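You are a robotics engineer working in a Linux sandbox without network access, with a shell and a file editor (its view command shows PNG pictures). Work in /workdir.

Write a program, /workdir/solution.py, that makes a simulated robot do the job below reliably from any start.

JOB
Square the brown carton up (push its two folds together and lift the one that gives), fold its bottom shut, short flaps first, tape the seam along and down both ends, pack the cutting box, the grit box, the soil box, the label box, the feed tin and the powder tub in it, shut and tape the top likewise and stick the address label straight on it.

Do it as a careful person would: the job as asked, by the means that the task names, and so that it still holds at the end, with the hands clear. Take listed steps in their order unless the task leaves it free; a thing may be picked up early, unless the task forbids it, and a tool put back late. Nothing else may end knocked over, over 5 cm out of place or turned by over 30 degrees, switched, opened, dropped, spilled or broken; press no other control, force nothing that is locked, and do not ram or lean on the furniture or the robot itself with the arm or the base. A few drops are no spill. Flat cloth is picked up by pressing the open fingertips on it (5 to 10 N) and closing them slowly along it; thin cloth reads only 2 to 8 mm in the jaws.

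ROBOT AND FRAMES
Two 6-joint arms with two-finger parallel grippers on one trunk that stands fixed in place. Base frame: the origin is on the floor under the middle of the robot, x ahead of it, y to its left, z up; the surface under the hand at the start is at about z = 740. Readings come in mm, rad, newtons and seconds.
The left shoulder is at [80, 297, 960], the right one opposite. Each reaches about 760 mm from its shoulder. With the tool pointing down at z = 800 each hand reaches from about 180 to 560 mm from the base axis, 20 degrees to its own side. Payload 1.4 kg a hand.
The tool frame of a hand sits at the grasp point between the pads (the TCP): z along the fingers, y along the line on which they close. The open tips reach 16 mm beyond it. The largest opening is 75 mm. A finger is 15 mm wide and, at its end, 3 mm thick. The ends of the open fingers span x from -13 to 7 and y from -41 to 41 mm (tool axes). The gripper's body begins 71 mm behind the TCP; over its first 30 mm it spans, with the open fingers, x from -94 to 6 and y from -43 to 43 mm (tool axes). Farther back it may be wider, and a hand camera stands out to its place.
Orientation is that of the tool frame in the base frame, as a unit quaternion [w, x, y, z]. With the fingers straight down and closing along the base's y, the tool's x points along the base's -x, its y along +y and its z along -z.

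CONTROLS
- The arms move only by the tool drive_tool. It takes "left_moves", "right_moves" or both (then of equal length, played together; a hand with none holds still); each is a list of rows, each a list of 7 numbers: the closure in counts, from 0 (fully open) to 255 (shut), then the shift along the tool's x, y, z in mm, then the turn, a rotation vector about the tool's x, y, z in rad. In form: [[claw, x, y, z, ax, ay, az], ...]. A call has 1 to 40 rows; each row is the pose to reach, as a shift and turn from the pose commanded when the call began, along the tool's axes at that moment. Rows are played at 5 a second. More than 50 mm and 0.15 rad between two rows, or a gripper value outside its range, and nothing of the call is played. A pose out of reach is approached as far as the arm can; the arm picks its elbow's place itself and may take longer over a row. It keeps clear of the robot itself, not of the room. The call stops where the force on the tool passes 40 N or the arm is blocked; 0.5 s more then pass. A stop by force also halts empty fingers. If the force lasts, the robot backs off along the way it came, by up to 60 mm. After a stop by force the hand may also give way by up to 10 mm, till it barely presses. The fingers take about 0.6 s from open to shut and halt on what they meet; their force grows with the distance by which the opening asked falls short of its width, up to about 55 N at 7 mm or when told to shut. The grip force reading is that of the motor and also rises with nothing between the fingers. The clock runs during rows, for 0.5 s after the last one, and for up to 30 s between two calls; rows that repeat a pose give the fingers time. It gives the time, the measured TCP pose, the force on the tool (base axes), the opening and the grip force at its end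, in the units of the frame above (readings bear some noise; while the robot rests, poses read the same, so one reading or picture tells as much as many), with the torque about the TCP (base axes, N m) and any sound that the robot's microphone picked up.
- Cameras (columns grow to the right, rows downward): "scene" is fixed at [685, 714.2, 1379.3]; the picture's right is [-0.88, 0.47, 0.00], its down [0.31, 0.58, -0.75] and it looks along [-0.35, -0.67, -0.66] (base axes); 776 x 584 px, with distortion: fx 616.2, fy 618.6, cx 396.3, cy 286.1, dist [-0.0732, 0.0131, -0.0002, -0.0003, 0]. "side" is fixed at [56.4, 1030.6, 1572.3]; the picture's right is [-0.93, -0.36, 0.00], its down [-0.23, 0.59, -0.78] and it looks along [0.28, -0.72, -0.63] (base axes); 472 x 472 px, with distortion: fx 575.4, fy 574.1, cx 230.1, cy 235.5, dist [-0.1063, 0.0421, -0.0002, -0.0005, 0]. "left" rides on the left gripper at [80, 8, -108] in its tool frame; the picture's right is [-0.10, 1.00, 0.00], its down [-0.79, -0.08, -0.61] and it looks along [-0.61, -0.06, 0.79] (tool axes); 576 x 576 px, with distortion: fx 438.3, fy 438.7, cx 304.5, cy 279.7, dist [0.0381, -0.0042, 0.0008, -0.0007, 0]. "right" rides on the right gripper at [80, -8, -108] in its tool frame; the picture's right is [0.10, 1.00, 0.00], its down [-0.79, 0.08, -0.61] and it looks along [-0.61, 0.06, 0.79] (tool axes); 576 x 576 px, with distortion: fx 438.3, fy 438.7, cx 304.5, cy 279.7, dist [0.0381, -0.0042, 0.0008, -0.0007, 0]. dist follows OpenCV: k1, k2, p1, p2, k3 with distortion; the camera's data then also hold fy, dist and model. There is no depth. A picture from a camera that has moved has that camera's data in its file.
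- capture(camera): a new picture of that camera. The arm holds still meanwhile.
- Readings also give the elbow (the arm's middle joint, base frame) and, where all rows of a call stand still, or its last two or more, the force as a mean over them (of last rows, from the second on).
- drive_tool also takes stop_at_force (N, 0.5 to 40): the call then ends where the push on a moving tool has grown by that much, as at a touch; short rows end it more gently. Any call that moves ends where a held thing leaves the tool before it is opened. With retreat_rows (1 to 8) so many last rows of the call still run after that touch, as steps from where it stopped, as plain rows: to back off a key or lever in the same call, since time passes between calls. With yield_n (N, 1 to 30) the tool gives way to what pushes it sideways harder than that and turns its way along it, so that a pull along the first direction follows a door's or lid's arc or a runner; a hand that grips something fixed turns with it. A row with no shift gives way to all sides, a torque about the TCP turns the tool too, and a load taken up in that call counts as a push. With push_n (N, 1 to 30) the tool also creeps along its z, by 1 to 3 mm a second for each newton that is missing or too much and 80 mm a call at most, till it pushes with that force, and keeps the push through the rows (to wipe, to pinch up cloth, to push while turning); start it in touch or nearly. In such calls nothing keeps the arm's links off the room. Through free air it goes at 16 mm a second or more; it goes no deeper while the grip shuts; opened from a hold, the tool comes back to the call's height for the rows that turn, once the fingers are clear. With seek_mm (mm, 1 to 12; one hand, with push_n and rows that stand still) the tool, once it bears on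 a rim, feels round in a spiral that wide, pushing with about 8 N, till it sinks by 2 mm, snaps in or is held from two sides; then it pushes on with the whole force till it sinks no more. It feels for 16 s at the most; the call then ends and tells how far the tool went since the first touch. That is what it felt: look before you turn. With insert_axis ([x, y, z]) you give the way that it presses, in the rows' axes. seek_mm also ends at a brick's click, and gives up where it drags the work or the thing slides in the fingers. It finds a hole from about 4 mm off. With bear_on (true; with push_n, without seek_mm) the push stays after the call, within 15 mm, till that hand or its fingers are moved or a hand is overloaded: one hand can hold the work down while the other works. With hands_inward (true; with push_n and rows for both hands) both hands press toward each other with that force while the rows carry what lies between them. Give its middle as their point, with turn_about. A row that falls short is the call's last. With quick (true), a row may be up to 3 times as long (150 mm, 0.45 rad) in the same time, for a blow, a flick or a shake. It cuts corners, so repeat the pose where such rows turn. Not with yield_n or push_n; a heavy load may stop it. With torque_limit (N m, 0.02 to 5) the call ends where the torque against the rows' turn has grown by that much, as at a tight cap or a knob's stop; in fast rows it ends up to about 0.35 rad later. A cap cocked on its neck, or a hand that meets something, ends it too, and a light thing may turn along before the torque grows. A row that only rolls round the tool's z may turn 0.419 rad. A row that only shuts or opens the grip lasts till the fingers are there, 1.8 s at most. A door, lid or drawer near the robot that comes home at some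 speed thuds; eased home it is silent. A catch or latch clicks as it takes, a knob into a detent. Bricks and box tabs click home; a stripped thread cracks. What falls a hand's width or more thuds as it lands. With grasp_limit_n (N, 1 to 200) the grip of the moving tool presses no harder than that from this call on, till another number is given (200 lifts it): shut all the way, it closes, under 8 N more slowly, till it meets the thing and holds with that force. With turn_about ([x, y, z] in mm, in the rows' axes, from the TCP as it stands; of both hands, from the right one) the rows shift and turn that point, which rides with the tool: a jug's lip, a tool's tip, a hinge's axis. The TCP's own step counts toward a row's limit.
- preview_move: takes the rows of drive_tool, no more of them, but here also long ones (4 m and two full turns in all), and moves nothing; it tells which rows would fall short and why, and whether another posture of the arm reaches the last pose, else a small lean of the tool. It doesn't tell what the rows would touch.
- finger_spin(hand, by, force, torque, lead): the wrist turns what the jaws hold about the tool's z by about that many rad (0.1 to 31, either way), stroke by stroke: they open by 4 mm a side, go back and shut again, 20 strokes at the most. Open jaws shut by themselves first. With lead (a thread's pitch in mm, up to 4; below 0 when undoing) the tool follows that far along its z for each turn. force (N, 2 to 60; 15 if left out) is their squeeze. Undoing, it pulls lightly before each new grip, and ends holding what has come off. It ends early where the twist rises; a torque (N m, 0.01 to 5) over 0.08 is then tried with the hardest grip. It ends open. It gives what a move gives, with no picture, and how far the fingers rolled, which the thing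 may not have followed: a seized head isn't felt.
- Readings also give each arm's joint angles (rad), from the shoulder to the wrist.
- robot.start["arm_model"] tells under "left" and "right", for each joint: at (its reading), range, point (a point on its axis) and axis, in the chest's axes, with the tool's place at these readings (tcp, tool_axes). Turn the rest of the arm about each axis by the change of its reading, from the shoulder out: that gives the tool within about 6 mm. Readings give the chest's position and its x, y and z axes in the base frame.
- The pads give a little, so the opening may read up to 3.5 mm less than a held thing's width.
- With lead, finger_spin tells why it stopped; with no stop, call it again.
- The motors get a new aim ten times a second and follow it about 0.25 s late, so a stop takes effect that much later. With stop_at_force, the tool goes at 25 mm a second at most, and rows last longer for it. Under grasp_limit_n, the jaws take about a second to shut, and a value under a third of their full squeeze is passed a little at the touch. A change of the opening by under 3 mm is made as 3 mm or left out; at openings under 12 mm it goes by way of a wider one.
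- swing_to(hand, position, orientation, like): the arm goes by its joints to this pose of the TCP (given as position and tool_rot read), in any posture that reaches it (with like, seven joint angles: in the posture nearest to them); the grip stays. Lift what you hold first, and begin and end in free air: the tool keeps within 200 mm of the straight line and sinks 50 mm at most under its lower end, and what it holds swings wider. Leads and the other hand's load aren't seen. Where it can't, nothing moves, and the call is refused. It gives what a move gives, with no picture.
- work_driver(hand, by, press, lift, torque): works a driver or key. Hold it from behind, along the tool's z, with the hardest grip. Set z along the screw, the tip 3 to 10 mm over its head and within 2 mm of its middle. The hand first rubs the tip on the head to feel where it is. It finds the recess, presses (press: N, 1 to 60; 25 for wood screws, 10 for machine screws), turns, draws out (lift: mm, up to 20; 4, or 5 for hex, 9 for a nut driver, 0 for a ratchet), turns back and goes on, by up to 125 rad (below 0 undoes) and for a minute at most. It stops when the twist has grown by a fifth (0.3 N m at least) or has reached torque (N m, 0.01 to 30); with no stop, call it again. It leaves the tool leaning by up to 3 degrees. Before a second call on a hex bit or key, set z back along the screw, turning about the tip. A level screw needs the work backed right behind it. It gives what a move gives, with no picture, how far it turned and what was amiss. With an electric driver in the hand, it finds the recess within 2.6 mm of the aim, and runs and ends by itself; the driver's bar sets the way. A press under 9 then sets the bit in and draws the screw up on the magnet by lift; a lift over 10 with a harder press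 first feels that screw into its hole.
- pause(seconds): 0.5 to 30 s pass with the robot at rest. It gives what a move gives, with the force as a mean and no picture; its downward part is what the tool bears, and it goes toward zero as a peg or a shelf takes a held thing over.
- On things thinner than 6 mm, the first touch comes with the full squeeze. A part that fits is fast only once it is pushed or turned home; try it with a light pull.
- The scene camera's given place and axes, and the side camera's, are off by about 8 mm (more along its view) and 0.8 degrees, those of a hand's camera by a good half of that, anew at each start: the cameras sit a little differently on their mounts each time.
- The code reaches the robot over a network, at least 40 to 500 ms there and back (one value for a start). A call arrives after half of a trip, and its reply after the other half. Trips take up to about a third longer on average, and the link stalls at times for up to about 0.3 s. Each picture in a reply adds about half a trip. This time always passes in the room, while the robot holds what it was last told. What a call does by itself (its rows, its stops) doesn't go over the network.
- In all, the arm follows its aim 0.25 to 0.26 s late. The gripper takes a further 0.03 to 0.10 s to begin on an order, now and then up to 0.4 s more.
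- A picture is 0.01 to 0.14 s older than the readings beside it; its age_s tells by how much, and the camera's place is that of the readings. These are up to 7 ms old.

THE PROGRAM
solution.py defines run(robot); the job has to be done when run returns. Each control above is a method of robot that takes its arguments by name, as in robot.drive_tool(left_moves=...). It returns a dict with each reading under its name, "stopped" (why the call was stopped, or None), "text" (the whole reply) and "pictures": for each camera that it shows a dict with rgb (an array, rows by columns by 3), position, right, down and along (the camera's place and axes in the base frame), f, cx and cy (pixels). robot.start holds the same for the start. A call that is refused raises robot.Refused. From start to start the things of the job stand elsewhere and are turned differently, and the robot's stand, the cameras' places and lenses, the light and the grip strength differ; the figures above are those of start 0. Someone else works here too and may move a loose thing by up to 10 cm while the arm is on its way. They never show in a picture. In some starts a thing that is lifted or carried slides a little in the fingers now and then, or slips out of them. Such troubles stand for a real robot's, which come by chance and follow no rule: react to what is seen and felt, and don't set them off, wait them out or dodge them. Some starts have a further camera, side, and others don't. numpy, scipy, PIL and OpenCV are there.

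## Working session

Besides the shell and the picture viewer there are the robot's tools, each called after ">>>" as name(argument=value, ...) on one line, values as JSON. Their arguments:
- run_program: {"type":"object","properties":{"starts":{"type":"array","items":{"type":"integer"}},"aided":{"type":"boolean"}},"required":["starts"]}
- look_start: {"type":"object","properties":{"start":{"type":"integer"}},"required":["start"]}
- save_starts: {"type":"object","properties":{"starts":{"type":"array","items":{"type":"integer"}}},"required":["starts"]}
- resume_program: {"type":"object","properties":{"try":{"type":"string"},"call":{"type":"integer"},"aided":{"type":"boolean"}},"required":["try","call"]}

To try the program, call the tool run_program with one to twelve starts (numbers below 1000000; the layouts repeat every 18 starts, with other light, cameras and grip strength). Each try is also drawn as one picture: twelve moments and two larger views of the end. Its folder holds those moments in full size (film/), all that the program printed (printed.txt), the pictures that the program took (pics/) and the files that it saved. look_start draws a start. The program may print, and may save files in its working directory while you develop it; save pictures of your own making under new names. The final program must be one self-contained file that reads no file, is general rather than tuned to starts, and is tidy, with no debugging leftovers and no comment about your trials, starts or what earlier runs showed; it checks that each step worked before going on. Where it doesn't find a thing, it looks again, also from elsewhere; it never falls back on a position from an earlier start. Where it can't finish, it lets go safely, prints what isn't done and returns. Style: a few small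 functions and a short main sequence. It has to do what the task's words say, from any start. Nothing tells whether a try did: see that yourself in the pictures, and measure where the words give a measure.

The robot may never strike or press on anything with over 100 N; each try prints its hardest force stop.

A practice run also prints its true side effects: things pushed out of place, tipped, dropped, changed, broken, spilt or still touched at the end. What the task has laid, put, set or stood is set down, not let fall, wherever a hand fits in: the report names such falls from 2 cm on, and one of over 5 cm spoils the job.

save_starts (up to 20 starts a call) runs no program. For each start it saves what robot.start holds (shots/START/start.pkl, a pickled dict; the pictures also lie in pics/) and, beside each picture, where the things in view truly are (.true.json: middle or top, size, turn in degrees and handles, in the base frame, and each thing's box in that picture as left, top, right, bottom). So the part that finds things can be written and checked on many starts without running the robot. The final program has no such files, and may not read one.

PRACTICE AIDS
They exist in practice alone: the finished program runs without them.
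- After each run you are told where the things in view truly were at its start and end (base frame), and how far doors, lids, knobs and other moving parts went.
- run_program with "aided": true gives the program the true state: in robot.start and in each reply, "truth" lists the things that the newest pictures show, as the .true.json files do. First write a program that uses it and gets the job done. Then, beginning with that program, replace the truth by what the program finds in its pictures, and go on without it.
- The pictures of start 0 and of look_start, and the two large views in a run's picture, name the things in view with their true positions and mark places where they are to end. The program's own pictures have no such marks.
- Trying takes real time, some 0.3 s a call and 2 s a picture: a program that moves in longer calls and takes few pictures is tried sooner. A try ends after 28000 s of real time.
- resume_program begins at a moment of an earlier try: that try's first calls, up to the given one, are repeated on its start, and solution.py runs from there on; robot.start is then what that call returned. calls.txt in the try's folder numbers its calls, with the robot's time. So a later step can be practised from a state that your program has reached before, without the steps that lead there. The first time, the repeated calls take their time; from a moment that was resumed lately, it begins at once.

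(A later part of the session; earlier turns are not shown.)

```bash
cd /workdir; cat dev/lib.py; cat dev/aid.py; cat dev/exp.py; grep -l "96" /tmp/logs177/*; head -c 3000 /tmp/logs177/log_29772.txt; for f in /tmp/logs177/*; do head -1 $f; done; ls dev/looks | head
```

```text
import glob,pickle,time,os
os.environ['OPENBLAS_NUM_THREADS']='1'
for f in sorted(glob.glob('/workdir/src/[a-y]_*.py')): exec(compile(open(f).read(),f,'exec'))
np.set_printoptions(precision=1,suppress=True,linewidth=170); cv2.setNumThreads(1)
exec(compile(open('/workdir/dev/aid.py').read(),'aid.py','exec'))
# practice helpers
import resource,copy
LOG=Record(rig=None,gauge=np.eye(4),line=[],keep=True,quiet=False,verbose=False,flaps=0,corner=0)
def out(*a):
    flush(); print(*a)
def flush():
    if LOG.line: builtins.print('    '+' '.join(LOG.line)); LOG.line=[]
import builtins
def print(*a,**k):
    if LOG.line: l=LOG.line; LOG.line=[]; builtins.print('    '+' '.join(l))
    builtins.print(*a,**k)
def ints(v): return ' '.join(f'{x:.0f}' for x in np.ravel(v)).replace('-0','0')
_call=Rig.call
def call(s,name,**k):
    s.n=getattr(s,'n',0)+1; r=_call(s,name,**k); s.last=r; LOG.rig=s
    for t in r.get('truth',[]) if r.get('pictures') else []: s.__dict__.setdefault('truth',{})[t['name'].replace('brown carton ','')]=dict(t,n=s.n,clock=s.clock)
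    if name=='drive_tool':
        extra=[l for l in r['text'].split('\n') if not l.startswith(('left_','right_','chest','clock','stops so far','left joints','right joints'))]
        for l in [l for l in extra if l.replace(', rip','')!='heard: rip']: LOG.quiet or LOG.line.append(f'<{s.n} '+(l.replace('heard: ','')[:26] if l.startswith('heard') else re.sub(r'out of reach, approached as far as the arm can: row.*?: |; short.*|the force on the tool passed its limit | \(the readings.*|; the commanded.*','',l)[:80])+'>')
    return r
Rig.call=call
TRUE={GUN:'green tape gun',FEEDER:'address label'}
def true_numbers(rig,name):
    t=rig.truth.get(TRUE.get(name,name))
    if not t: return None
    T=pose(t['centre'],turn(Z,float(t['yaw'])+90*(name==FEEDER)))
    if name==FEEDER: T=T@inv(LABEL_AT)
    return getattr(rig,'gauge',np.eye(4))@T
def truth_of(s):
    import json; t={}
    for f in glob.glob(f'/workdir/shots/{s}/pics/*.true.json'): t.update({x['name'].replace('brown carton ',''):x for x in json.load(open(f))['things']})
    return t
def truth_carton(t):
    th=[v['now'] if k!='back wall' else 180-v['now'] for k,v in t.items() if k.endswith('wall')]
    c=Carton(pose(),np.mean(th) if th else 2); P=[];Q=[]
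    for k,n in enumerate(('right','back','left','front')):
        key=n+' wall' if n!='front' else 'brown carton'
        if key in t: P.append(pos(c.wall(k))); Q.append(t[key]['centre'])
        for j,e in ((k,'bottom'),(k+4,'top')):
            if f'{n} {e} flap' in t:
                v=t[f'{n} {e} flap']; c.flaps[j]=v['now']; P+=[pos(c.flap(j)),apply(c.flap(j),43*Z)]; Q+=[v['pivot'],v['centre']]
    P,Q=A(P),A(Q); R=Rotation.align_vectors(Q-Q.mean(0),P-P.mean(0))[0].as_matrix(); c.T=pose(Q.mean(0)-R@P.mean(0),R); return c
def true_carton(rig,shoot=False):
    if shoot: [rig.shoot(c) for c in rig.fixed]
    last=max(v.get('clock',0) for v in rig.truth.values()); t={k:v for k,v in rig.truth.items() if v.get('clock',0)>last-(.1 if shoot else 9)}; c=truth_carton(t)
    for j in range(8):
        k=('right','back','left','front')[j%4]+(' bottom flap',' top flap')[j//4]
        if k not in t and k in rig.truth: c.flaps[j]=rig.truth[k]['now']
    c.T=getattr(rig,'gauge',np.eye(4))@c.T; return c
def slim(shots):
    o=[]
    for s in shots:
        c=copy.copy(s); c.__dict__={k:v for k,v in vars(s).items() if k not in('spots','looks')}; c.rgb=cv2.imencode('.png',s.rgb)[1]; o.append(c)
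    return o
def fat(shots):
    for s in shots: s.rgb=cv2.imdecode(s.rgb,1)
    return shots
def keep(kind,shots,**d):
    rig=LOG.rig
    if LOG.keep and len(shots)<20: pickle.dump(Record(shots=slim(shots),**d),open(f'/workdir/dev/looks/{rig.tag}_{rig.n:04}_{kind}.pkl','wb'))
def note(kind,*a):
    rig=LOG.rig
    if rig is None: return
    has=bool(getattr(rig,'truth',None)) and hasattr(rig,'gauge')
    try:
        if kind=='cost':
            if a[1]>4 or LOG.verbose or len(a)>2 or a[0][-1]=='>': LOG.line.append(f'{a[0]}:{a[1]:.0f}'+(f'({ints(a[2])})' if len(a)>2 else ''))
        elif kind=='thing':
            name,n,q,shots=a; T=true_numbers(rig,name) if has else None
            e=[0,0,0] if T is None else [*(n[:2]-pos(T)[:2]),0 if SIZES[name][0]==SIZES[name][1] else (n[2]-heading(T[:3,0])+90)%180-90]
            if len(shots)<20 and (np.abs(e).max()>2.5 or q<.22 or LOG.verbose): LOG.line.append(f'[{name[:7]} {rig.n} e{ints(e)} q{100*q:.0f}/{len(shots)}]')
            keep('thing',shots,name=name,found=n,quality=q,true=T)
        elif kind=='carton':
            c,guess,q,shots=a; t=true_carton(rig) if has else c; up=slice(0,4) if c.T[2,2]>0 else slice(4,8); lyingc=abs(c.T[2,2])<.5
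            e=norm(pos(c.T)-pos(t.T))>4 or apart(ori(c.T),ori(t.T))>1.5 or q<.55; g=norm(pos(guess.T)-pos(t.T))>9 or apart(ori(guess.T),ori(t.T))>4
            if not(e or g or LOG.verbose or not has): LOG.line.append(f'c{rig.n}'+(f'({ints(pos(t.T)[:2])} h{heading(t.T[:3,0])%180:.0f} k{t.corner:.0f}'+('' if lyingc else f' f{ints(t.flaps[up])}')+')' if abs(t.flaps-LOG.flaps).max()>6 or abs(t.corner-LOG.corner)>6 else '')); LOG.flaps,LOG.corner=t.flaps,t.corner
            else: out(f'  c{rig.n} at {ints(pos(t.T)[:2])} h{heading(t.T[:3,0])%180:.0f} k{t.corner:.0f}'+(f' f[{ints(t.flaps)}]' if t.corner>20 else '')+f' | guess {ints((pos(guess.T)-pos(t.T)))} r{apart(ori(guess.T),ori(t.T)):.0f} | seen {ints(pos(c.T)-pos(t.T))} r{apart(ori(c.T),ori(t.T)):.0f} k{c.corner-t.corner:.0f}'+('' if lyingc else f' f[{ints((c.flaps-t.flaps)[up])}]')+f' q{100*q:.0f}/{len(shots)}')
            keep('carton',shots,found=c,guess=guess,quality=q,true=t)
        elif kind=='tape':
            LOG.line.append(f'[tape '+' '.join(''.join(str(min(9,int(10*v))) for v in r) for r in a[0])+']'); keep('tape',a[2],carton=a[1])
        elif kind=='label':
            LOG.line.append(f'[label {ints(a[0])} q{100*a[1]:.0f}]'); keep('label',a[2],found=a[0],quality=a[1])
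        elif kind=='grip':
            if abs(a[1]-a[2])>3.5: LOG.line.append(f'[grip {a[0]} {a[1]:.0f}/{a[2]:.0f}]')
        else: LOG.line.append(f'[{kind} '+' '.join(ints(x) if not isinstance(x,str) else x for x in a)+']')
    except Exception as e: out('note failed',kind,repr(e))
def stamp(r): return f"{r.get('clock',0):.2f}_{r['left_position'][0]:.1f}_{r['right_position'][0]:.1f}"
def save(rig,scene,i,**more):
    if 'left_position' not in rig.last or 'clock' not in rig.last: rig.wait(.5)
    d={k:v for k,v in vars(rig).items() if k not in('robot','last','shots')}; pickle.dump((d,scene,i,more),open(f'/workdir/dev/states/{rig.tag}_{i}_{rig.n}_{stamp(rig.last)}.pkl','wb'))
def load(robot,pat=None):
    fs=sorted(glob.glob(f'/workdir/dev/states/{pat or "*"}.pkl'),key=os.path.getmtime)[::-1]; num=lambda s:A(s.split('_')[-3:],float)
    f=fs[0] if pat else min(fs,key=lambda f:norm(num(f[:-4])-num(stamp(robot.start))))
    if not pat: print('=== load',os.path.basename(f),stamp(robot.start))
    d,scene,i,more=pickle.load(open(f,'rb')); rig=Rig.__new__(Rig); rig.__dict__.update(d); rig.robot=robot; rig.heard=set(); rig.errors={n:rig.error[k] for n,k in SLOTS.items()}; [(setattr(a,'error',rig.errors[a.hand]),a.__dict__.setdefault('held',None)) for a in rig.arms]
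    if not hasattr(scene,'fixtures'): scene.fixtures=[scene.board,box(pose((400,min(scene.home[1,3]-265 if scene.home is not None else -650,-650)-200,1100)),(1600,400,1200))]; scene.handy=scene.things[GUN].T
    [(t.__dict__.setdefault('shifts',0),t.__dict__.setdefault('slips',0)) for t in scene.things.values()]
    if robot: rig.take(robot.start); rig.last=robot.start
    LOG.rig=rig; return rig,scene,i
def begin(robot):
    if robot.start.get('clock',0)>0: return load(robot)
    rig=Rig(robot); rig.truth={t['name'].replace('brown carton ',''):dict(t,n=0) for t in robot.start.get('truth',[])}
    cam=robot.start['pictures']['scene']['position']; rig.tag=f'{int(round(cam[0]*10))}'
    scene=find_things(rig); c=pos(scene.carton.T)
    lay=int(np.argmin([norm(A(truth_of(i).get('brown carton',{'centre':[0]*3})['centre'])[:2]+[0,-85]-c[:2])+sum(norm(A(truth_of(i)[n]['centre'])-pos(scene.things[n].T)) if n in truth_of(i) else 15 for n in GOODS) for i in range(18)]))
    rig.tag=f'{lay:02}-{rig.tag}'
    if rig.truth:
        names=[n for n in SIZES if true_numbers(rig,n) is not None and n!=FEEDER]; f=A([pos(scene.things[n].T) for n in names]+[c]); t=A([pos(true_numbers(rig,n)) for n in names]+[pos(true_carton(rig).T)]); f[:,2]=t[:,2]=0
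        R=Rotation.align_vectors(f-f.mean(0),t-t.mean(0))[0].as_matrix(); rig.gauge=pose(f.mean(0)-R@t.mean(0),R); worst=norm(apply(rig.gauge,t)-f).max()
    else: worst=0
    out(f'=== {rig.tag} cams {rig.fixed} y{cam[1]:.0f} worst {worst:.0f} near {scene.near:.0f}'); return rig,scene,0
def play(robot,stop=99,retry=True):
    t0=time.time(); rig,scene,first=begin(robot)
    try:
        for i,step in list(enumerate(STEPS))[first:stop]:
            save(rig,scene,i); out(f'{i} {step.__name__} @{rig.n}'); persist(rig,scene,step) if retry else step(rig,scene)
        save(rig,scene,min(stop,len(STEPS)))
        if stop>=len(STEPS): clear_hands(rig,scene)
        out('DONE',end:='')
    except Failed as e: out('FAILED',rig.n,repr(e))
    finally: out(f'  end @{rig.n} sim {rig.clock:.0f} real {time.time()-t0:.0f} cpu {time.process_time():.0f} mem {resource.getrusage(0).ru_maxrss//1024}')
    return rig,scene
def snap(rig,c):
    p=rig.shoot(c); rig.__dict__.setdefault('shots',[]).append(p); return p
def sheet(ps,cols=4,h=400,name='a'):
    ims=[np.ascontiguousarray((p.rgb if hasattr(p,'rgb') else p)[...,::-1]) for p in ps]; ims=[cv2.resize(i,(i.shape[1]*h//i.shape[0],h),interpolation=cv2.INTER_AREA) for i in ims]
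    rows=[np.hstack(ims[i:i+cols]) for i in range(0,len(ims),cols)]; w=max(r.shape[1] for r in rows)
    cv2.imwrite(f'/workdir/pics/{name}.png',np.vstack([np.pad(r,((0,0),(0,w-r.shape[1]),(0,0))) for r in rows]))
def drawn(shot,*sets):
    im=shot.rgb.copy()
    for bs,col in sets:
        for b in bs:
            P=shot.project(apply(b.T,A(list(itertools.product((-1,1),repeat=3)))*b.half)); cv2.polylines(im,[cv2.convexHull(np.int32(P.clip(-3000,3000)))],True,col)
    return im
def looks(pat):
    for f in sorted(glob.glob(f'/workdir/dev/looks/{pat}.pkl')):
        d=pickle.load(open(f,'rb')); fat(d.shots); d.file=os.path.basename(f)[:-4]; yield d
def brief(rig,tag='',*arms):
    out(f'{tag} [{rig.n}]',' | '.join(f"{a.hand[0]} {ints(apply(a.T,a.point))} e{ints(apply(a.T,a.point)-apply(a.aim,a.point))} r{apart(ori(a.T),ori(a.aim)):.0f} F{ints(a.felt)} w{a.opening:.0f}" for a in arms or rig.arms))
def dirs(p): return [(int(heading(T[:3,2])),int(angle(T[:3,2],-Z)),int(heading(T[:3,0]))) for T in p]
def dataset(pat="*",k=0,n=1):
    for f in sorted(glob.glob(f"/workdir/dev/set/{pat}.pkl"))[k::n]: yield pickle.load(open(f,'rb'))
def trace(cams=(),split=True,when=lambda rig:True):
    """prints the state after every stage of every move"""
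    _move=Rig.move
    def move(s,paths,forces=None,widths=None,**k):
        n=max(len(np.reshape(p,(-1,4,4))) for p in paths.values())
        if not when(s) or (n>9 and not forces): return _move(s,paths,forces,widths=widths,**k)
        for i in range(n) if split else [None]:
            pick=lambda d,sh:d and {a:(v if i is None else np.broadcast_to(v,(n,)+sh)[i]) for a,v in d.items()}
            r=_move(s,pick(paths,(4,4)),pick(forces,(3,)),widths=pick(widths,()),**k)
            t=true_carton(s,True); [snap(s,c) for c in cams]
            brief(s,f'{ints(pos(t.T))} h{heading(t.T[:3,0])%180:.0f} k{t.corner:.0f}'+(f' f[{ints(t.flaps[:4] if t.T[2,2]>0 else t.flaps[4:])}]' if abs(t.T[2,2])>.5 else ''),*paths)
            if r: return r
    Rig.move=move
def gun_state(rig,tag=''):
    rig.shoot('scene'); t=rig.truth['green tape gun']; G=inv(rig.right.T@inv(rig.right.hold))@rig.gauge
    c,h=apply(G,t['centre']),apply(G,t['handles'][0]); out(f'  {tag} @{rig.n} t{rig.clock:.0f} gun {ints(c)} handle {ints(h)} droop {np.degrees(np.arctan2(h[2]-c[2],c[0]-h[0])):.1f} tilt {t.get("tilt")} w{rig.right.opening:.1f} f{rig.last.get("right_grasp_force")}'+('' if t['n']==rig.n else ' old'))
def held_trace():
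    """after each move with a load: where the thing truly is in the hand"""
    _move=Rig.move; import lib; _grasp=lib.grasp
    def grasp(rig,scene,arm,name,*a): LOG.held=name; return _grasp(rig,scene,arm,name,*a)
    lib.grasp=grasp
    def move(s,paths,*a,**k):
        arms=[x for x in paths if x.load and LOG.held!=GUN]
        try: return _move(s,paths,*a,**k)
        finally:
            for arm in arms:
                s.shoot(arm.hand); t=s.truth.get(LOG.held); G=arm.T@inv(arm.hold)
                LOG.line.append(f"{{{s.n} z{G[2,3]-740:.0f} w{arm.opening:.0f} "+(f"{ints(apply(inv(G)@s.gauge,t['centre']))} t{t.get('tilt',0):.0f}/{angle(G[:3,2],Z):.0f}" if t and t['n']==s.n else '?')+'}')
    Rig.move=move
_route=Rig.route
def route(s,arm,start,goal,boxes,partner=None):
    path,cost=_route(s,arm,start,goal,boxes,partner)
    if partner is None and cost>12: note('cost','route'+arm.hand[0],cost)
    if cost>30 and partner is None and s.robot is not None and hasattr(s,'tag'):
        d={k:v for k,v in vars(s).items() if k not in('robot','last','shots','truth')}
        pickle.dump((d,arm.hand,start,goal,boxes,cost),open(f'/workdir/dev/routes/{s.tag}_{s.n}_{arm.hand}_{cost:.0f}.pkl','wb'))
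    return path,cost
Rig.route=route
def load_route(f):
    d,hand,start,goal,boxes,cost=pickle.load(open(f,'rb')); rig=Rig.__new__(Rig); rig.__dict__.update(d); rig.robot=None; rig.errors={n:rig.error[k] for n,k in SLOTS.items()}
    for a in rig.arms: a.error=rig.errors[a.hand]
    return rig,getattr(rig,hand),start,goal,boxes
from lib import *
_init=Rig.__init__
def init(s,robot):
    _init(s,robot); s.fixed=['scene']
Rig.__init__=init
def run(robot):
    play(robot)
/tmp/logs177/log_29750.txt
/tmp/logs177/log_29788.txt
  c66 at 434 -143 h97 k2 | guess -4 28 0 r7 | seen 0 0 0 r0 k0 q88/31
    [align scene 3 0 2 0 -3 1 45] [board -4 -12 0 68]
=== 04-2714 cams ['scene'] y-475 worst 4 near 314
0 make_room @67
    gun:1(100 0 -16 0) [tape gu 69 e7 1 1 q40/1] [tape gu 85 e3 1 2 q45/2] gritl>:5
1 square_up @92
    c97 [ahead 2 3] [ahead 34 -14] [ahead 62 -36] <111 stopped in row 3 (right hand): the held thing left the tool>
  c120 at 411 -112 h93 k2 | guess 23 -32 -11 r10 | seen -2 3 -11 r9 k0 q52/3
    [ahead 2 0] [ahead 34 -3] [ahead 62 -8] [ahead 88 -11] [ahead 100 -15]
  c149 at 407 -199 h92 k90 f[0 1 0 0 0 0 1 0] | guess 3 62 0 r0 | seen 0 -1 0 r0 k0 q78/3
2 stand_on_end @150
  c172 at 406 -217 h90 k80 f[1 -1 6 1 0 0 1 0] | guess -5 167 49 r100 | seen 2 0 0 r1 k-0 q74/3
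Trouble: the carton still lies on its side
    c179(406 -217 h90 k80)
  c184 at 406 -217 h90 k80 f[1 -1 6 1 0 0 1 0] | guess 1 -2 3 r1 | seen 1 -3 3 r0 k-0 q74/3
    c195(406 -198 h90 k93) c217(406 -58 h138 k86 f1 1 15 1)
3 fold_in @218
    tip:12 tip:6 tip:12 c237(403 -52 h138 k89 f95 -1 102 -1)
4 seal @238
    tip:4 tip:4 c254(400 -56 h137 k88 f95 90 102 91) [tape gu 257 e-1 -3 1 q44/1] [gun 2 -1 -7 0 70] [gun 0 0 0 -1 66] [wall 5] roll:28(136 -57 48) roll:2(-75 0 78) [wall -4 52 rip] [strip broke ] <295 snap> [gun 0 0 0 1 64] [wall 6] roll:29(136 -57 48) roll:2(-75 0 78) [wall -58 65 rip] [strip broke ] <327 snap> [gun 0 0 0 0 63] [wall 6] roll:29(136 -57 48) roll:2(-75 0 78) <347 snap, rip> <353 snap> [wall -61 65 rip snap] [strip broke ]
Trouble: the tape keeps breaking
    <359 snap> c370 [tape 99 99 99 99 99 99 99 00] [tape 99 99 99 99 99 99 99 00] [tape 99 99 99 99 99 99 99 00] [tape 99 99 99 99 99 99 99 00] <400 right hand joint 4 at its end (1 is at the shoulder)> c405 [gun 5 -1 -7 0 68] [gun 1 0 0 -1 72] [wall 5] roll:29(136 -57 48) roll:2(-75 0 78) [wall -2 11 rip] <441 snap> c453 [tape 99 99 99 99 99 99 99 99]
5 turn_over @456
    tip:9 c474
  c491 at 420 -48 h138 k88 f[94 90 99 90 0 0 1 1] | guess -8 -12 0 r0 | seen 2 -1 0 r0 k-1 f[-1 -1 1 0] q76/3
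6 pack @492
    [powder  495 e5 3 0 q34/1] [astray left -3 -2 -15 2] c521 label:10 c545(420 -48 h139 k88 f0 0 -2 1) feedl:5 [feed ti 548 e3 0 0 q32/1] c572 soill:8 [soil bo 575 e-23 -6 -90 q21/1]
  c603 at 427 -62 h143 k88 f[91 90 90 90 -1 0 -2 1] | guess -7 15 0 r5 | seen 0 2 0 r1 k-1 f[6 0 2 1] q71/3
    c619 cuttl:15 [feel 33] [feel 35] [feel 35] [feel 35] [feel 34] [feel 36] [feel 36] [feel 35] [feel 34] c653 gritl:14 <668 the left forearm leant on something, up to 5 N> c678
7 fold_in @679
    c695 tip:9 tip:4 tip:6 c714(414 -62 h138 k88 f73 0 66 0)
8 seal @715
    c740(422 -59 h135 k88 f73 90 90 90) [tape gu 742 e-1 -4 0 q45/1] [gun 4 -1 -8 0 69] [gun 1 0 0 -1 74] [wall 4] roll:5(136 -57 48) roll:0(-40 0 72) tip:5 [wall 1 10 rip] <778 snap> c790(422 -58 h135 k88 f90 90 90 90) [tape 99 99 99 99 99 99 99 99]
9 put_gun_back @793
    pick:0(26 0) lay:0(415 30 99) c809 gun:1(100 0 -16 0) [tape gu 811 e5 3 1 q40/1] [tape gu 825 e5 3 1 q30/2  c66 at 519 -223 h90 k2 | guess -89 108 0 r0 | seen 0 0 0 r0 k0 q88/31
Traceback (most recent call last):
00-6598_0070_thing.pkl
00-6598_0075_thing.pkl
00-6598_0090_thing.pkl
00-6598_0097_carton.pkl
00-6598_0106_carton.pkl
00-6598_0124_carton.pkl
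00-6598_0154_carton.pkl
00-6598_0178_carton.pkl
00-6598_0199_carton.pkl
00-6598_0216_carton.pkl
```

View /workdir/runs/177_start96/pics/081_scene.png

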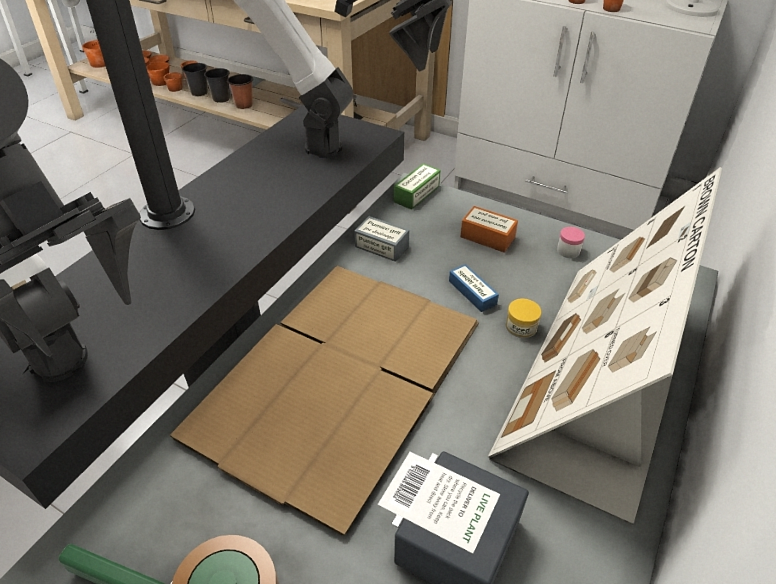

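```bash
cd /workdir; cat /tmp/logs177/log_29760.txt | tail -20; cat dev/stub.py; grep -l "=== 04-2714" /tmp/logs177/*; cat src/i_tape.py
```

```text
Traceback (most recent call last):
  File "solution.py", line 7, in run
    exp.run(robot)
    ~~~~~~~^^^^^^^
  File "/workdir/dev/exp.py", line 7, in run
    play(robot)
    ~~~~^^^^^^^
  File "aid.py", line 113, in play
  File "aid.py", line 104, in begin
  File "/workdir/src/e_see.py", line 293, in find_things
    scene.things[name] = seek(rig, scene, name, A([*guess[:2], TABLE]), lambda s: fit_thing(s, name, guess, spread), shots)
                         ~~~~^^^^^^^^^^^^^^^^^^^^^^^^^^^^^^^^^^^^^^^^^^^^^^^^^^^^^^^^^^^^^^^^^^^^^^^^^^^^^^^^^^^^^^^^^^^^^^
  File "/workdir/src/e_see.py", line 225, in seek
    raise Failed(f'the {what} is not seen')
lib.Failed: the cutting box is not seen
import sys; sys.path.insert(0,'/workdir/dev')
def run(robot):
    import contextlib, traceback, os
    with open(f'/workdir/dev/log_{os.getpid()}.txt','a',buffering=1) as f, contextlib.redirect_stdout(f):
        try:
            import exp
            exp.run(robot)
        except Exception: traceback.print_exc(file=f)
/tmp/logs177/log_29772.txt


# ---------------------------------------------------------------- the tape gun
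# Its frame lies in its middle: x from the handle toward the roller, y toward the roll and the blade, z along the roller.

ROLLER, ROLLER_AT, HANDLE = 12., A([141.5, -50.5, 0]), 23.
GUN_WEIGHT, GUN_BALANCE = 4.7, A([26.5, -2.5, 0])
GUN_BALLS = A([(141.5, -50.5, z, 13) for z in (-17, 17)] + [(39.5 + 28 * cos(a), 7.5 + 28 * sin(a), 0, 33) for a in range(0, 360, 60)]
              + [(106.5, -38.5, 0, 28)] + [(x, -17.5, 0, 18) for x in (-88, -114, -140)])
TAPING_GRIP = pose((-45.5, -17.5, -2), turn(Y, -10) @ axes(-Z, X))
SHIFTING_WAYS = A(list(itertools.product((0, -11, -22, -33), range(-48, 33, 8), (0, 180))), float)
SHIFTING_GRIPS = pose((-63.5, -17.5, -2) + np.abs(SHIFTING_WAYS[:, :1]) / 4 * Z,
                      turn(X, SHIFTING_WAYS[:, 0]) @ turn(Y, SHIFTING_WAYS[:, 1]) @ DOWN @ turn(Z, SHIFTING_WAYS[:, 2]))


def sight_gun(rig, T, spread):
    """The gun's frame as the hand's camera sees its roll, given how far it may have slid and turned in the jaws from T."""
    arm, shot = rig.right, rig.shoot('right')

    def slid(n):
        return pose(n[..., :3], turn(Y, n[..., 3])) @ T
    numbers, quality = fit([shot], lambda n: roll_outlines(arm.T @ slid(n), 24), np.zeros(4), spread, (1, 1, 1.5, 2.5), (5, 3, 2, 1.3, 1))
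    note('gun', numbers, 100 * quality)  # DEV
    if quality < .2:
        raise Failed('the tape gun does not sit in the hand as it should')
    return slid(numbers)


def take_gun(rig, scene, grip):
    """Tells whether the right hand has got the gun."""
    arm = rig.right
    if not grasp(rig, scene, arm, GUN, grip, HANDLE, 200):
        return False
    if grip is TAPING_GRIP:
        arm.sighted = sight_gun(rig, inv(arm.hold), (5, 5, 5, 0))
    arm.load = list(np.c_[apply(inv(grip), GUN_BALLS[:, :3]), GUN_BALLS[:, 3]])
    arm.weight, arm.centre = GUN_WEIGHT, apply(inv(grip), GUN_BALANCE)
    scene.home = scene.things[GUN].T if scene.home is None else scene.home
    rig.move({arm: moved(arm.aim, 25 * Z)}, speed=60)
    return True


def check_gun(rig):
    """Allows for a gun that has slid in the jaws since it was last sighted."""
    arm, before = rig.right, rig.right.sighted
    arm.sighted = sight_gun(rig, before, (10, 0, 0, 20))
    arm.hold = arm.hold @ before @ inv(arm.sighted)
    arm.point = apply(inv(arm.hold), ROLLER_AT)


def leave_gun(rig, scene, place):
    arm, at = rig.right, place @ rig.right.hold
    arm.point = np.zeros(3)
    rig.travel(arm, moved(at, 25 * Z), scene.boxes(GUN), speed=130)
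    rig.move({arm: moved(at, 3 * Z)}, speed=60)
    arm.weight, arm.load = 0, []
    rig.move({arm: moved(at, -Z)}, speed=30, rest=2)
    let_go(rig, arm, 60)
    rig.move({arm: moved(at, -60 * at[:3, 2])})
    scene.things[GUN].T = place


def handy_place(rig, scene, zone):
    """A place outside the zone where the gun lies so that the hand can take it for taping."""
    gun, room = scene.things[GUN], scene.room(GUN)
    places = flat_pose(A(list(itertools.product(range(300, 561, 20), range(-580, -379, 20), range(10, 81, 5))), float), gun.T[2, 3])
    free = (clearance(apply(places[:, None], GUN_BALLS[:, :3]), room + zone, table=False) - GUN_BALLS[:, 3]).min(1)
    cost = (np.maximum(0, 20 - free) / 6) ** 2 + norm(pos(places) - pos(gun.T)) / 60 + apart(ori(places), ori(gun.T)) / 50
    cost += (np.maximum(0, 45 - scene.on_table(apply(places, pos(TAPING_GRIP)))) / 8) ** 2
    for poses in (places @ TAPING_GRIP, moved(places @ pose(R=turn(Z, 8)) @ TAPING_GRIP, A([20, -20, 25])), places @ SHIFTING_GRIPS[8]):
        cost += rig.strain(rig.right, poses, room, width=60, partner=False, point=np.zeros(3))
    note('cost', 'handy', cost.min())  # DEV
    return places[cost.argmin()]


def plan_gun_shift(rig, scene, place):
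    """A grip on the gun and a place as far toward the given one as that grip gets it."""
    now, room, parts = scene.things[GUN].T, scene.boxes(GUN), A([1, .75, .5, .3])
    frames, costs = between(now, place, np.r_[0, parts]), []
    for T in frames:
        poses = moved(T @ SHIFTING_GRIPS, A([0, 55])[:, None, None] * Z)
        free = (clearance(apply(T, GUN_BALLS[:, :3]), room, table=False) - GUN_BALLS[:, 3]).min()
        costs.append(reach_costs(rig, rig.right, poses, room + [box(T @ pose((40, 7, 0)), (100, 100, 44))], 60).max(0) + 30 * (free < 0))
    costs = np.maximum(costs[0], costs[1:]) + 20 * (1 - parts[:, None]) + np.abs(SHIFTING_WAYS) @ (1 / 1.5, 1 / 24, 1 / 90)
    i, k = np.unravel_index(costs.argmin(), costs.shape)
    note('cost', 'gun', costs.min(), (100 * parts[i], *SHIFTING_WAYS[k]))  # DEV
    return SHIFTING_GRIPS[k], frames[i + 1]


def shift_gun(rig, scene, place, within=20):
    for _ in range(7):
        now = scene.things[GUN].T
        if norm(pos(now) - pos(place)) < within and apart(ori(now), ori(place)) < within / 2:
            return
        grip, goal = plan_gun_shift(rig, scene, place)
        if take_gun(rig, scene, grip):
            leave_gun(rig, scene, goal)
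            see_thing(rig, scene, GUN)
    raise Failed('the tape gun does not come to its place')


def draw_gun(rig, scene):
    """Takes the gun for taping, after laying it ready again if it has been moved."""
    for _ in range(4):
        shift_gun(rig, scene, scene.handy, 28)
        if take_gun(rig, scene, TAPING_GRIP):
            return
    raise Failed('the tape gun cannot be taken')


END = LENGTH / 2 + CARD + ROLLER


def roller_path(rig, carton, *plan):
    """Hand poses for rows of the roller's place along the seam, its height over the top and the gun's slope."""
    way, (run, rise, slope) = seam_of(carton), A(plan, float).T[..., None]
    places = pos(carton.T) + run * way + (TOP + ROLLER + rise) * Z
    return pose(places, axes(np.cross(Z, way), -cos(slope) * way - sin(slope) * Z)) @ pose(-ROLLER_AT) @ rig.right.hold


def roll(rig, carton, *plan, along=0, down=0):
    """Takes the roller along a plan with a push along the seam or down, which the left hand braces as firmly as it may."""
    left, right, way = *rig.arms, seam_of(carton)
    brace = holding(left, left.aim, along / 27 * way) * left.force.any()
    for T in roller_path(rig, carton, *plan):
        for _ in range(2):
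            paths = {right: T} if np.allclose(brace, left.force) else {right: T, left: left.aim}
            stopped = rig.move(paths, {right: along * way - down * Z, left: brace}, speed=45)
            if 'left hand' not in str(stopped):
                break
            brace = .8 * brace
        if stopped not in HARMLESS:
            raise Failed('the tape gun is held up')


def start_tape(rig, carton):
    """Presses the tape's end on the right wall and draws it up over the edge; gives the carton where the wall was felt."""
    way = seam_of(carton)
    for push in (5, 6.5, 8):
        roll(rig, carton, (-END - 20, -57, 84))
        rig.settle(rig.right, within=2, tries=2)
        rig.heard.clear()
        roll(rig, carton, (-END - 2, -57, 84))
        roll(rig, carton, (-END, -57, 84), along=push)
        gap = rig.right.ahead @ way
        note('wall', gap)  # DEV
        if abs(gap) > 22:
            raise Failed('the carton is not where it was seen')
        felt = carton.but(T=moved(carton.T, .7 * gap * way))
        roll(rig, felt, (-END, -30, 84), along=push)
        if 'rip' in rig.heard:
            roll(rig, felt, (-END, -14, 84), along=push)
            roll(rig, felt, (-END - 3, -6, 82), (-END - 1, 7, 80), (-END + 25, 5, 78))
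            return felt
        note('no rip')  # DEV
        roll(rig, carton, (-END - 12, -30, 84))
    raise Failed('the tape does not catch')


def hand_over(rig, carton, room, slope):
    """Moves the left hand from the seam to the far flap, out of the gun's way."""
    left, way, boxes = rig.left, seam_of(carton), room + carton.panels()
    passing = roller_path(rig, carton, (30, 0, slope + 10), (80, 0, slope), (END, 4, slope), (END + 12, -57, slope))
    stages = [(pos(carton.T) + TOP * Z + 45 * way + 52 * np.cross(way, Z), -15 * Z, boxes, pointing(-Z, 35))] * 5
    aside = fingertip_path(rig, left, stages, 1000, [rig.right.aim, *passing])[0]
    rig.move({left: [left.aim, moved(left.aim, 20 * Z)]}, {left: 0 * Z})
    left.width = 0
    rig.travel(left, moved(aside, 20 * Z), boxes)
    rig.move({left: [aside, aside]}, {left: [0 * Z, holding(left, aside)]}, speed=60)


def lay_strip(rig, carton, room):
    """Rolls tape up the right end, along the seam and down the left end. Tells whether it went in one piece."""
    left, right = rig.arms

    def easiest_of(*rows, partner):
        costs = rig.strain(right, roller_path(rig, carton, *rows), room, -6 * Z, partner=partner) + np.arange(len(rows)) / 2
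        note('cost', 'roll', costs.min(), rows[costs.argmin()])  # DEV
        return rows[costs.argmin()]
    carton = start_tape(rig, carton)
    slope = easiest_of(*[(END, -57, s) for s in (36, 42, 48)], partner=False)[2]
    roll(rig, carton, (-END + 25, 0, 78), easiest_of((-40, 0, 65), (-40, 0, 72), (-45, 0, 78), (-60, 0, 78), (-75, 0, 78), partner=left.aim), down=6)
    hand_over(rig, carton, room, slope)
    roll(rig, carton, (30, 0, slope + 10), (80, 0, slope), (END - 18, 0, slope), down=6)
    roll(rig, carton, (END - 16, 4, slope), (END + 6, 5, slope), (END + 6, -26, slope))
    roll(rig, carton, (END, -26, slope), (END, -64, slope), along=-5)
    note('wall', right.ahead @ seam_of(carton), right.ahead[2], ' '.join(rig.heard))  # DEV
    whole = 'snap' not in rig.heard
    roll(rig, carton, (END + 14, -64, slope))
    rig.move({left: [left.aim, moved(left.aim, 30 * Z + 60 * np.cross(seam_of(carton), Z))]}, {left: 0 * Z})
    roll(rig, carton, (END + 25, -40, 60), (END + 25, 60, 65))
    return whole and 'snap' in rig.heard


def tape_seam(rig, scene, carton):
    """Tapes the seam while the left hand, which bears on it, holds the carton; lays another strip if one breaks."""
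    left, right = rig.arms
    hold, width, room = left.aim, left.width, scene.room(GUN)
    for _ in range(3):
        rig.travel(right, roller_path(rig, carton, (-END - 20, -57, 84))[0], room + carton.panels(), rest=1)
        check_gun(rig)
        if not left.force.any():
            left.width = width
            rig.travel(left, moved(hold, 25 * Z), room + carton.panels())
            rig.move({left: [hold, hold]}, {left: [0 * Z, holding(left, hold)]}, speed=60)
        whole = lay_strip(rig, carton, room)
        park(rig, left, scene.boxes(GUN))
        if whole:
            return
        note('strip broke')  # DEV
    raise Failed('the tape keeps breaking')


def taped(shots, carton):
    """Whether tape lies on both sides of the seam, all along it and down both ends, wherever the pictures show these."""
    way = seam_of(carton)
    spots = [(run * way + TOP * Z, Z) for run in range(-105, 106, 42)] + [(side * (END - ROLLER) * way + (TOP - 25) * Z, side * way) for side in (-1, 1)]
    best = np.full((len(spots), 2), np.nan)
    for shot in shots:
        tape = np.where(shades(shot)[3], np.nan, colour_map(shot, 'tape'))
        for i, (spot, out) in enumerate(spots):
            points = pos(carton.T) + spot + np.outer((-8, 8), np.cross(way, Z))
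            if angle(pos(shot.T) - points[0], out) < 75:
                best[i] = np.fmax(best[i], ndimage.map_coordinates(tape, shot.project(points).T[::-1], order=1, cval=np.nan))
    note('tape', np.nan_to_num(best, nan=.5), carton, shots)  # DEV
    return not (best < .4).any()


def fold_in(rig, scene):
    """Folds the short flaps of the upper end, after bending back long ones that lean into their way."""
    true_up(rig, scene)
    bring(rig, scene, 20)
    straighten_flaps(rig, scene)
    see_carton(rig, scene, [fold_short_flaps(rig, scene.carton, scene.room(), 122 if scene.packed else 150)], flaps=20)


def tape_is_seen(rig, scene):
    """Whether the pictures just taken, and more from other sides, show the seam taped."""
    carton = scene.carton
    right_end = pos(carton.T) - LENGTH / 2 * seam_of(carton)
    shots = scene.shots + [look(rig, rig.right, right_end, 300, scene.boxes(), 120)]
    with contextlib.suppress(Failed):
        return seek(rig, scene, 'tape', pos(carton.T), lambda shots: taped(shots, carton), shots)


def seal(rig, scene):
    """Folds the long flaps of the upper end and tapes them."""
    longs = upper_flaps(scene.carton)[1]
    if scene.carton.flaps[longs].min() > 80 and tape_is_seen(rig, scene):
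        return
    bring(rig, scene, 30)
    bridged = bool(scene.packed) and scene.carton.flaps[longs].max() < 25
    shut = fold_long_flaps(rig, scene.carton, scene.room(), bridged, 65 if scene.packed else 15)
    carton = see_carton(rig, scene, [shut] + [shut.folded({k: 10}) for k in longs], [rig.right], shift=40)
    if carton.flaps[longs].min() < 80:
        raise Failed('a long flap is not down')
    scene.carton = sprung = carton.folded(dict.fromkeys(longs, 48))
    draw_gun(rig, scene)
    tape_seam(rig, scene, carton)
    leave_gun(rig, scene, scene.things[GUN].T)
    if see_carton(rig, scene, [carton, sprung]).flaps[longs].min() < 80 or not tape_is_seen(rig, scene):
        raise Failed('the seam is not taped')
```

```bash
cd /workdir; sed -n 275,300p runs/177_start94/calls.txt | cut -c1-260; sed -n 318,332p runs/177_start94/calls.txt | cut -c1-260
```

```text
275 625.5 s drive_tool
276 627.0 s drive_tool
277 628.4 s drive_tool
278 630.1 s drive_tool
279 632.8 s drive_tool
280 635.6 s drive_tool
281 638.3 s drive_tool
282 641.5 s drive_tool
283 643.6 s drive_tool
284 645.5 s drive_tool
285 646.9 s drive_tool
286 648.3 s drive_tool
287 650.1 s drive_tool
288 651.6 s drive_tool
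289 653.4 s drive_tool
290 654.8 s drive_tool
291 657.7 s drive_tool
292 659.1 s drive_tool
293 662.4 s drive_tool
294 665.5 s drive_tool
295 669.1 s drive_tool
296 669.4 s capture
297 673.6 s drive_tool
298 676.4 s drive_tool
299 677.5 s drive_tool
300 678.7 s drive_tool
318 711.5 s drive_tool
319 713.1 s drive_tool
320 714.6 s drive_tool
321 716.4 s drive_tool
322 717.9 s drive_tool
323 720.7 s drive_tool
324 722.2 s drive_tool
325 725.4 s drive_tool
326 728.5 s drive_tool
327 732.1 s drive_tool
328 732.4 s capture
329 736.6 s drive_tool
330 739.4 s drive_tool
331 740.4 s drive_tool
332 741.7 s drive_tool
```

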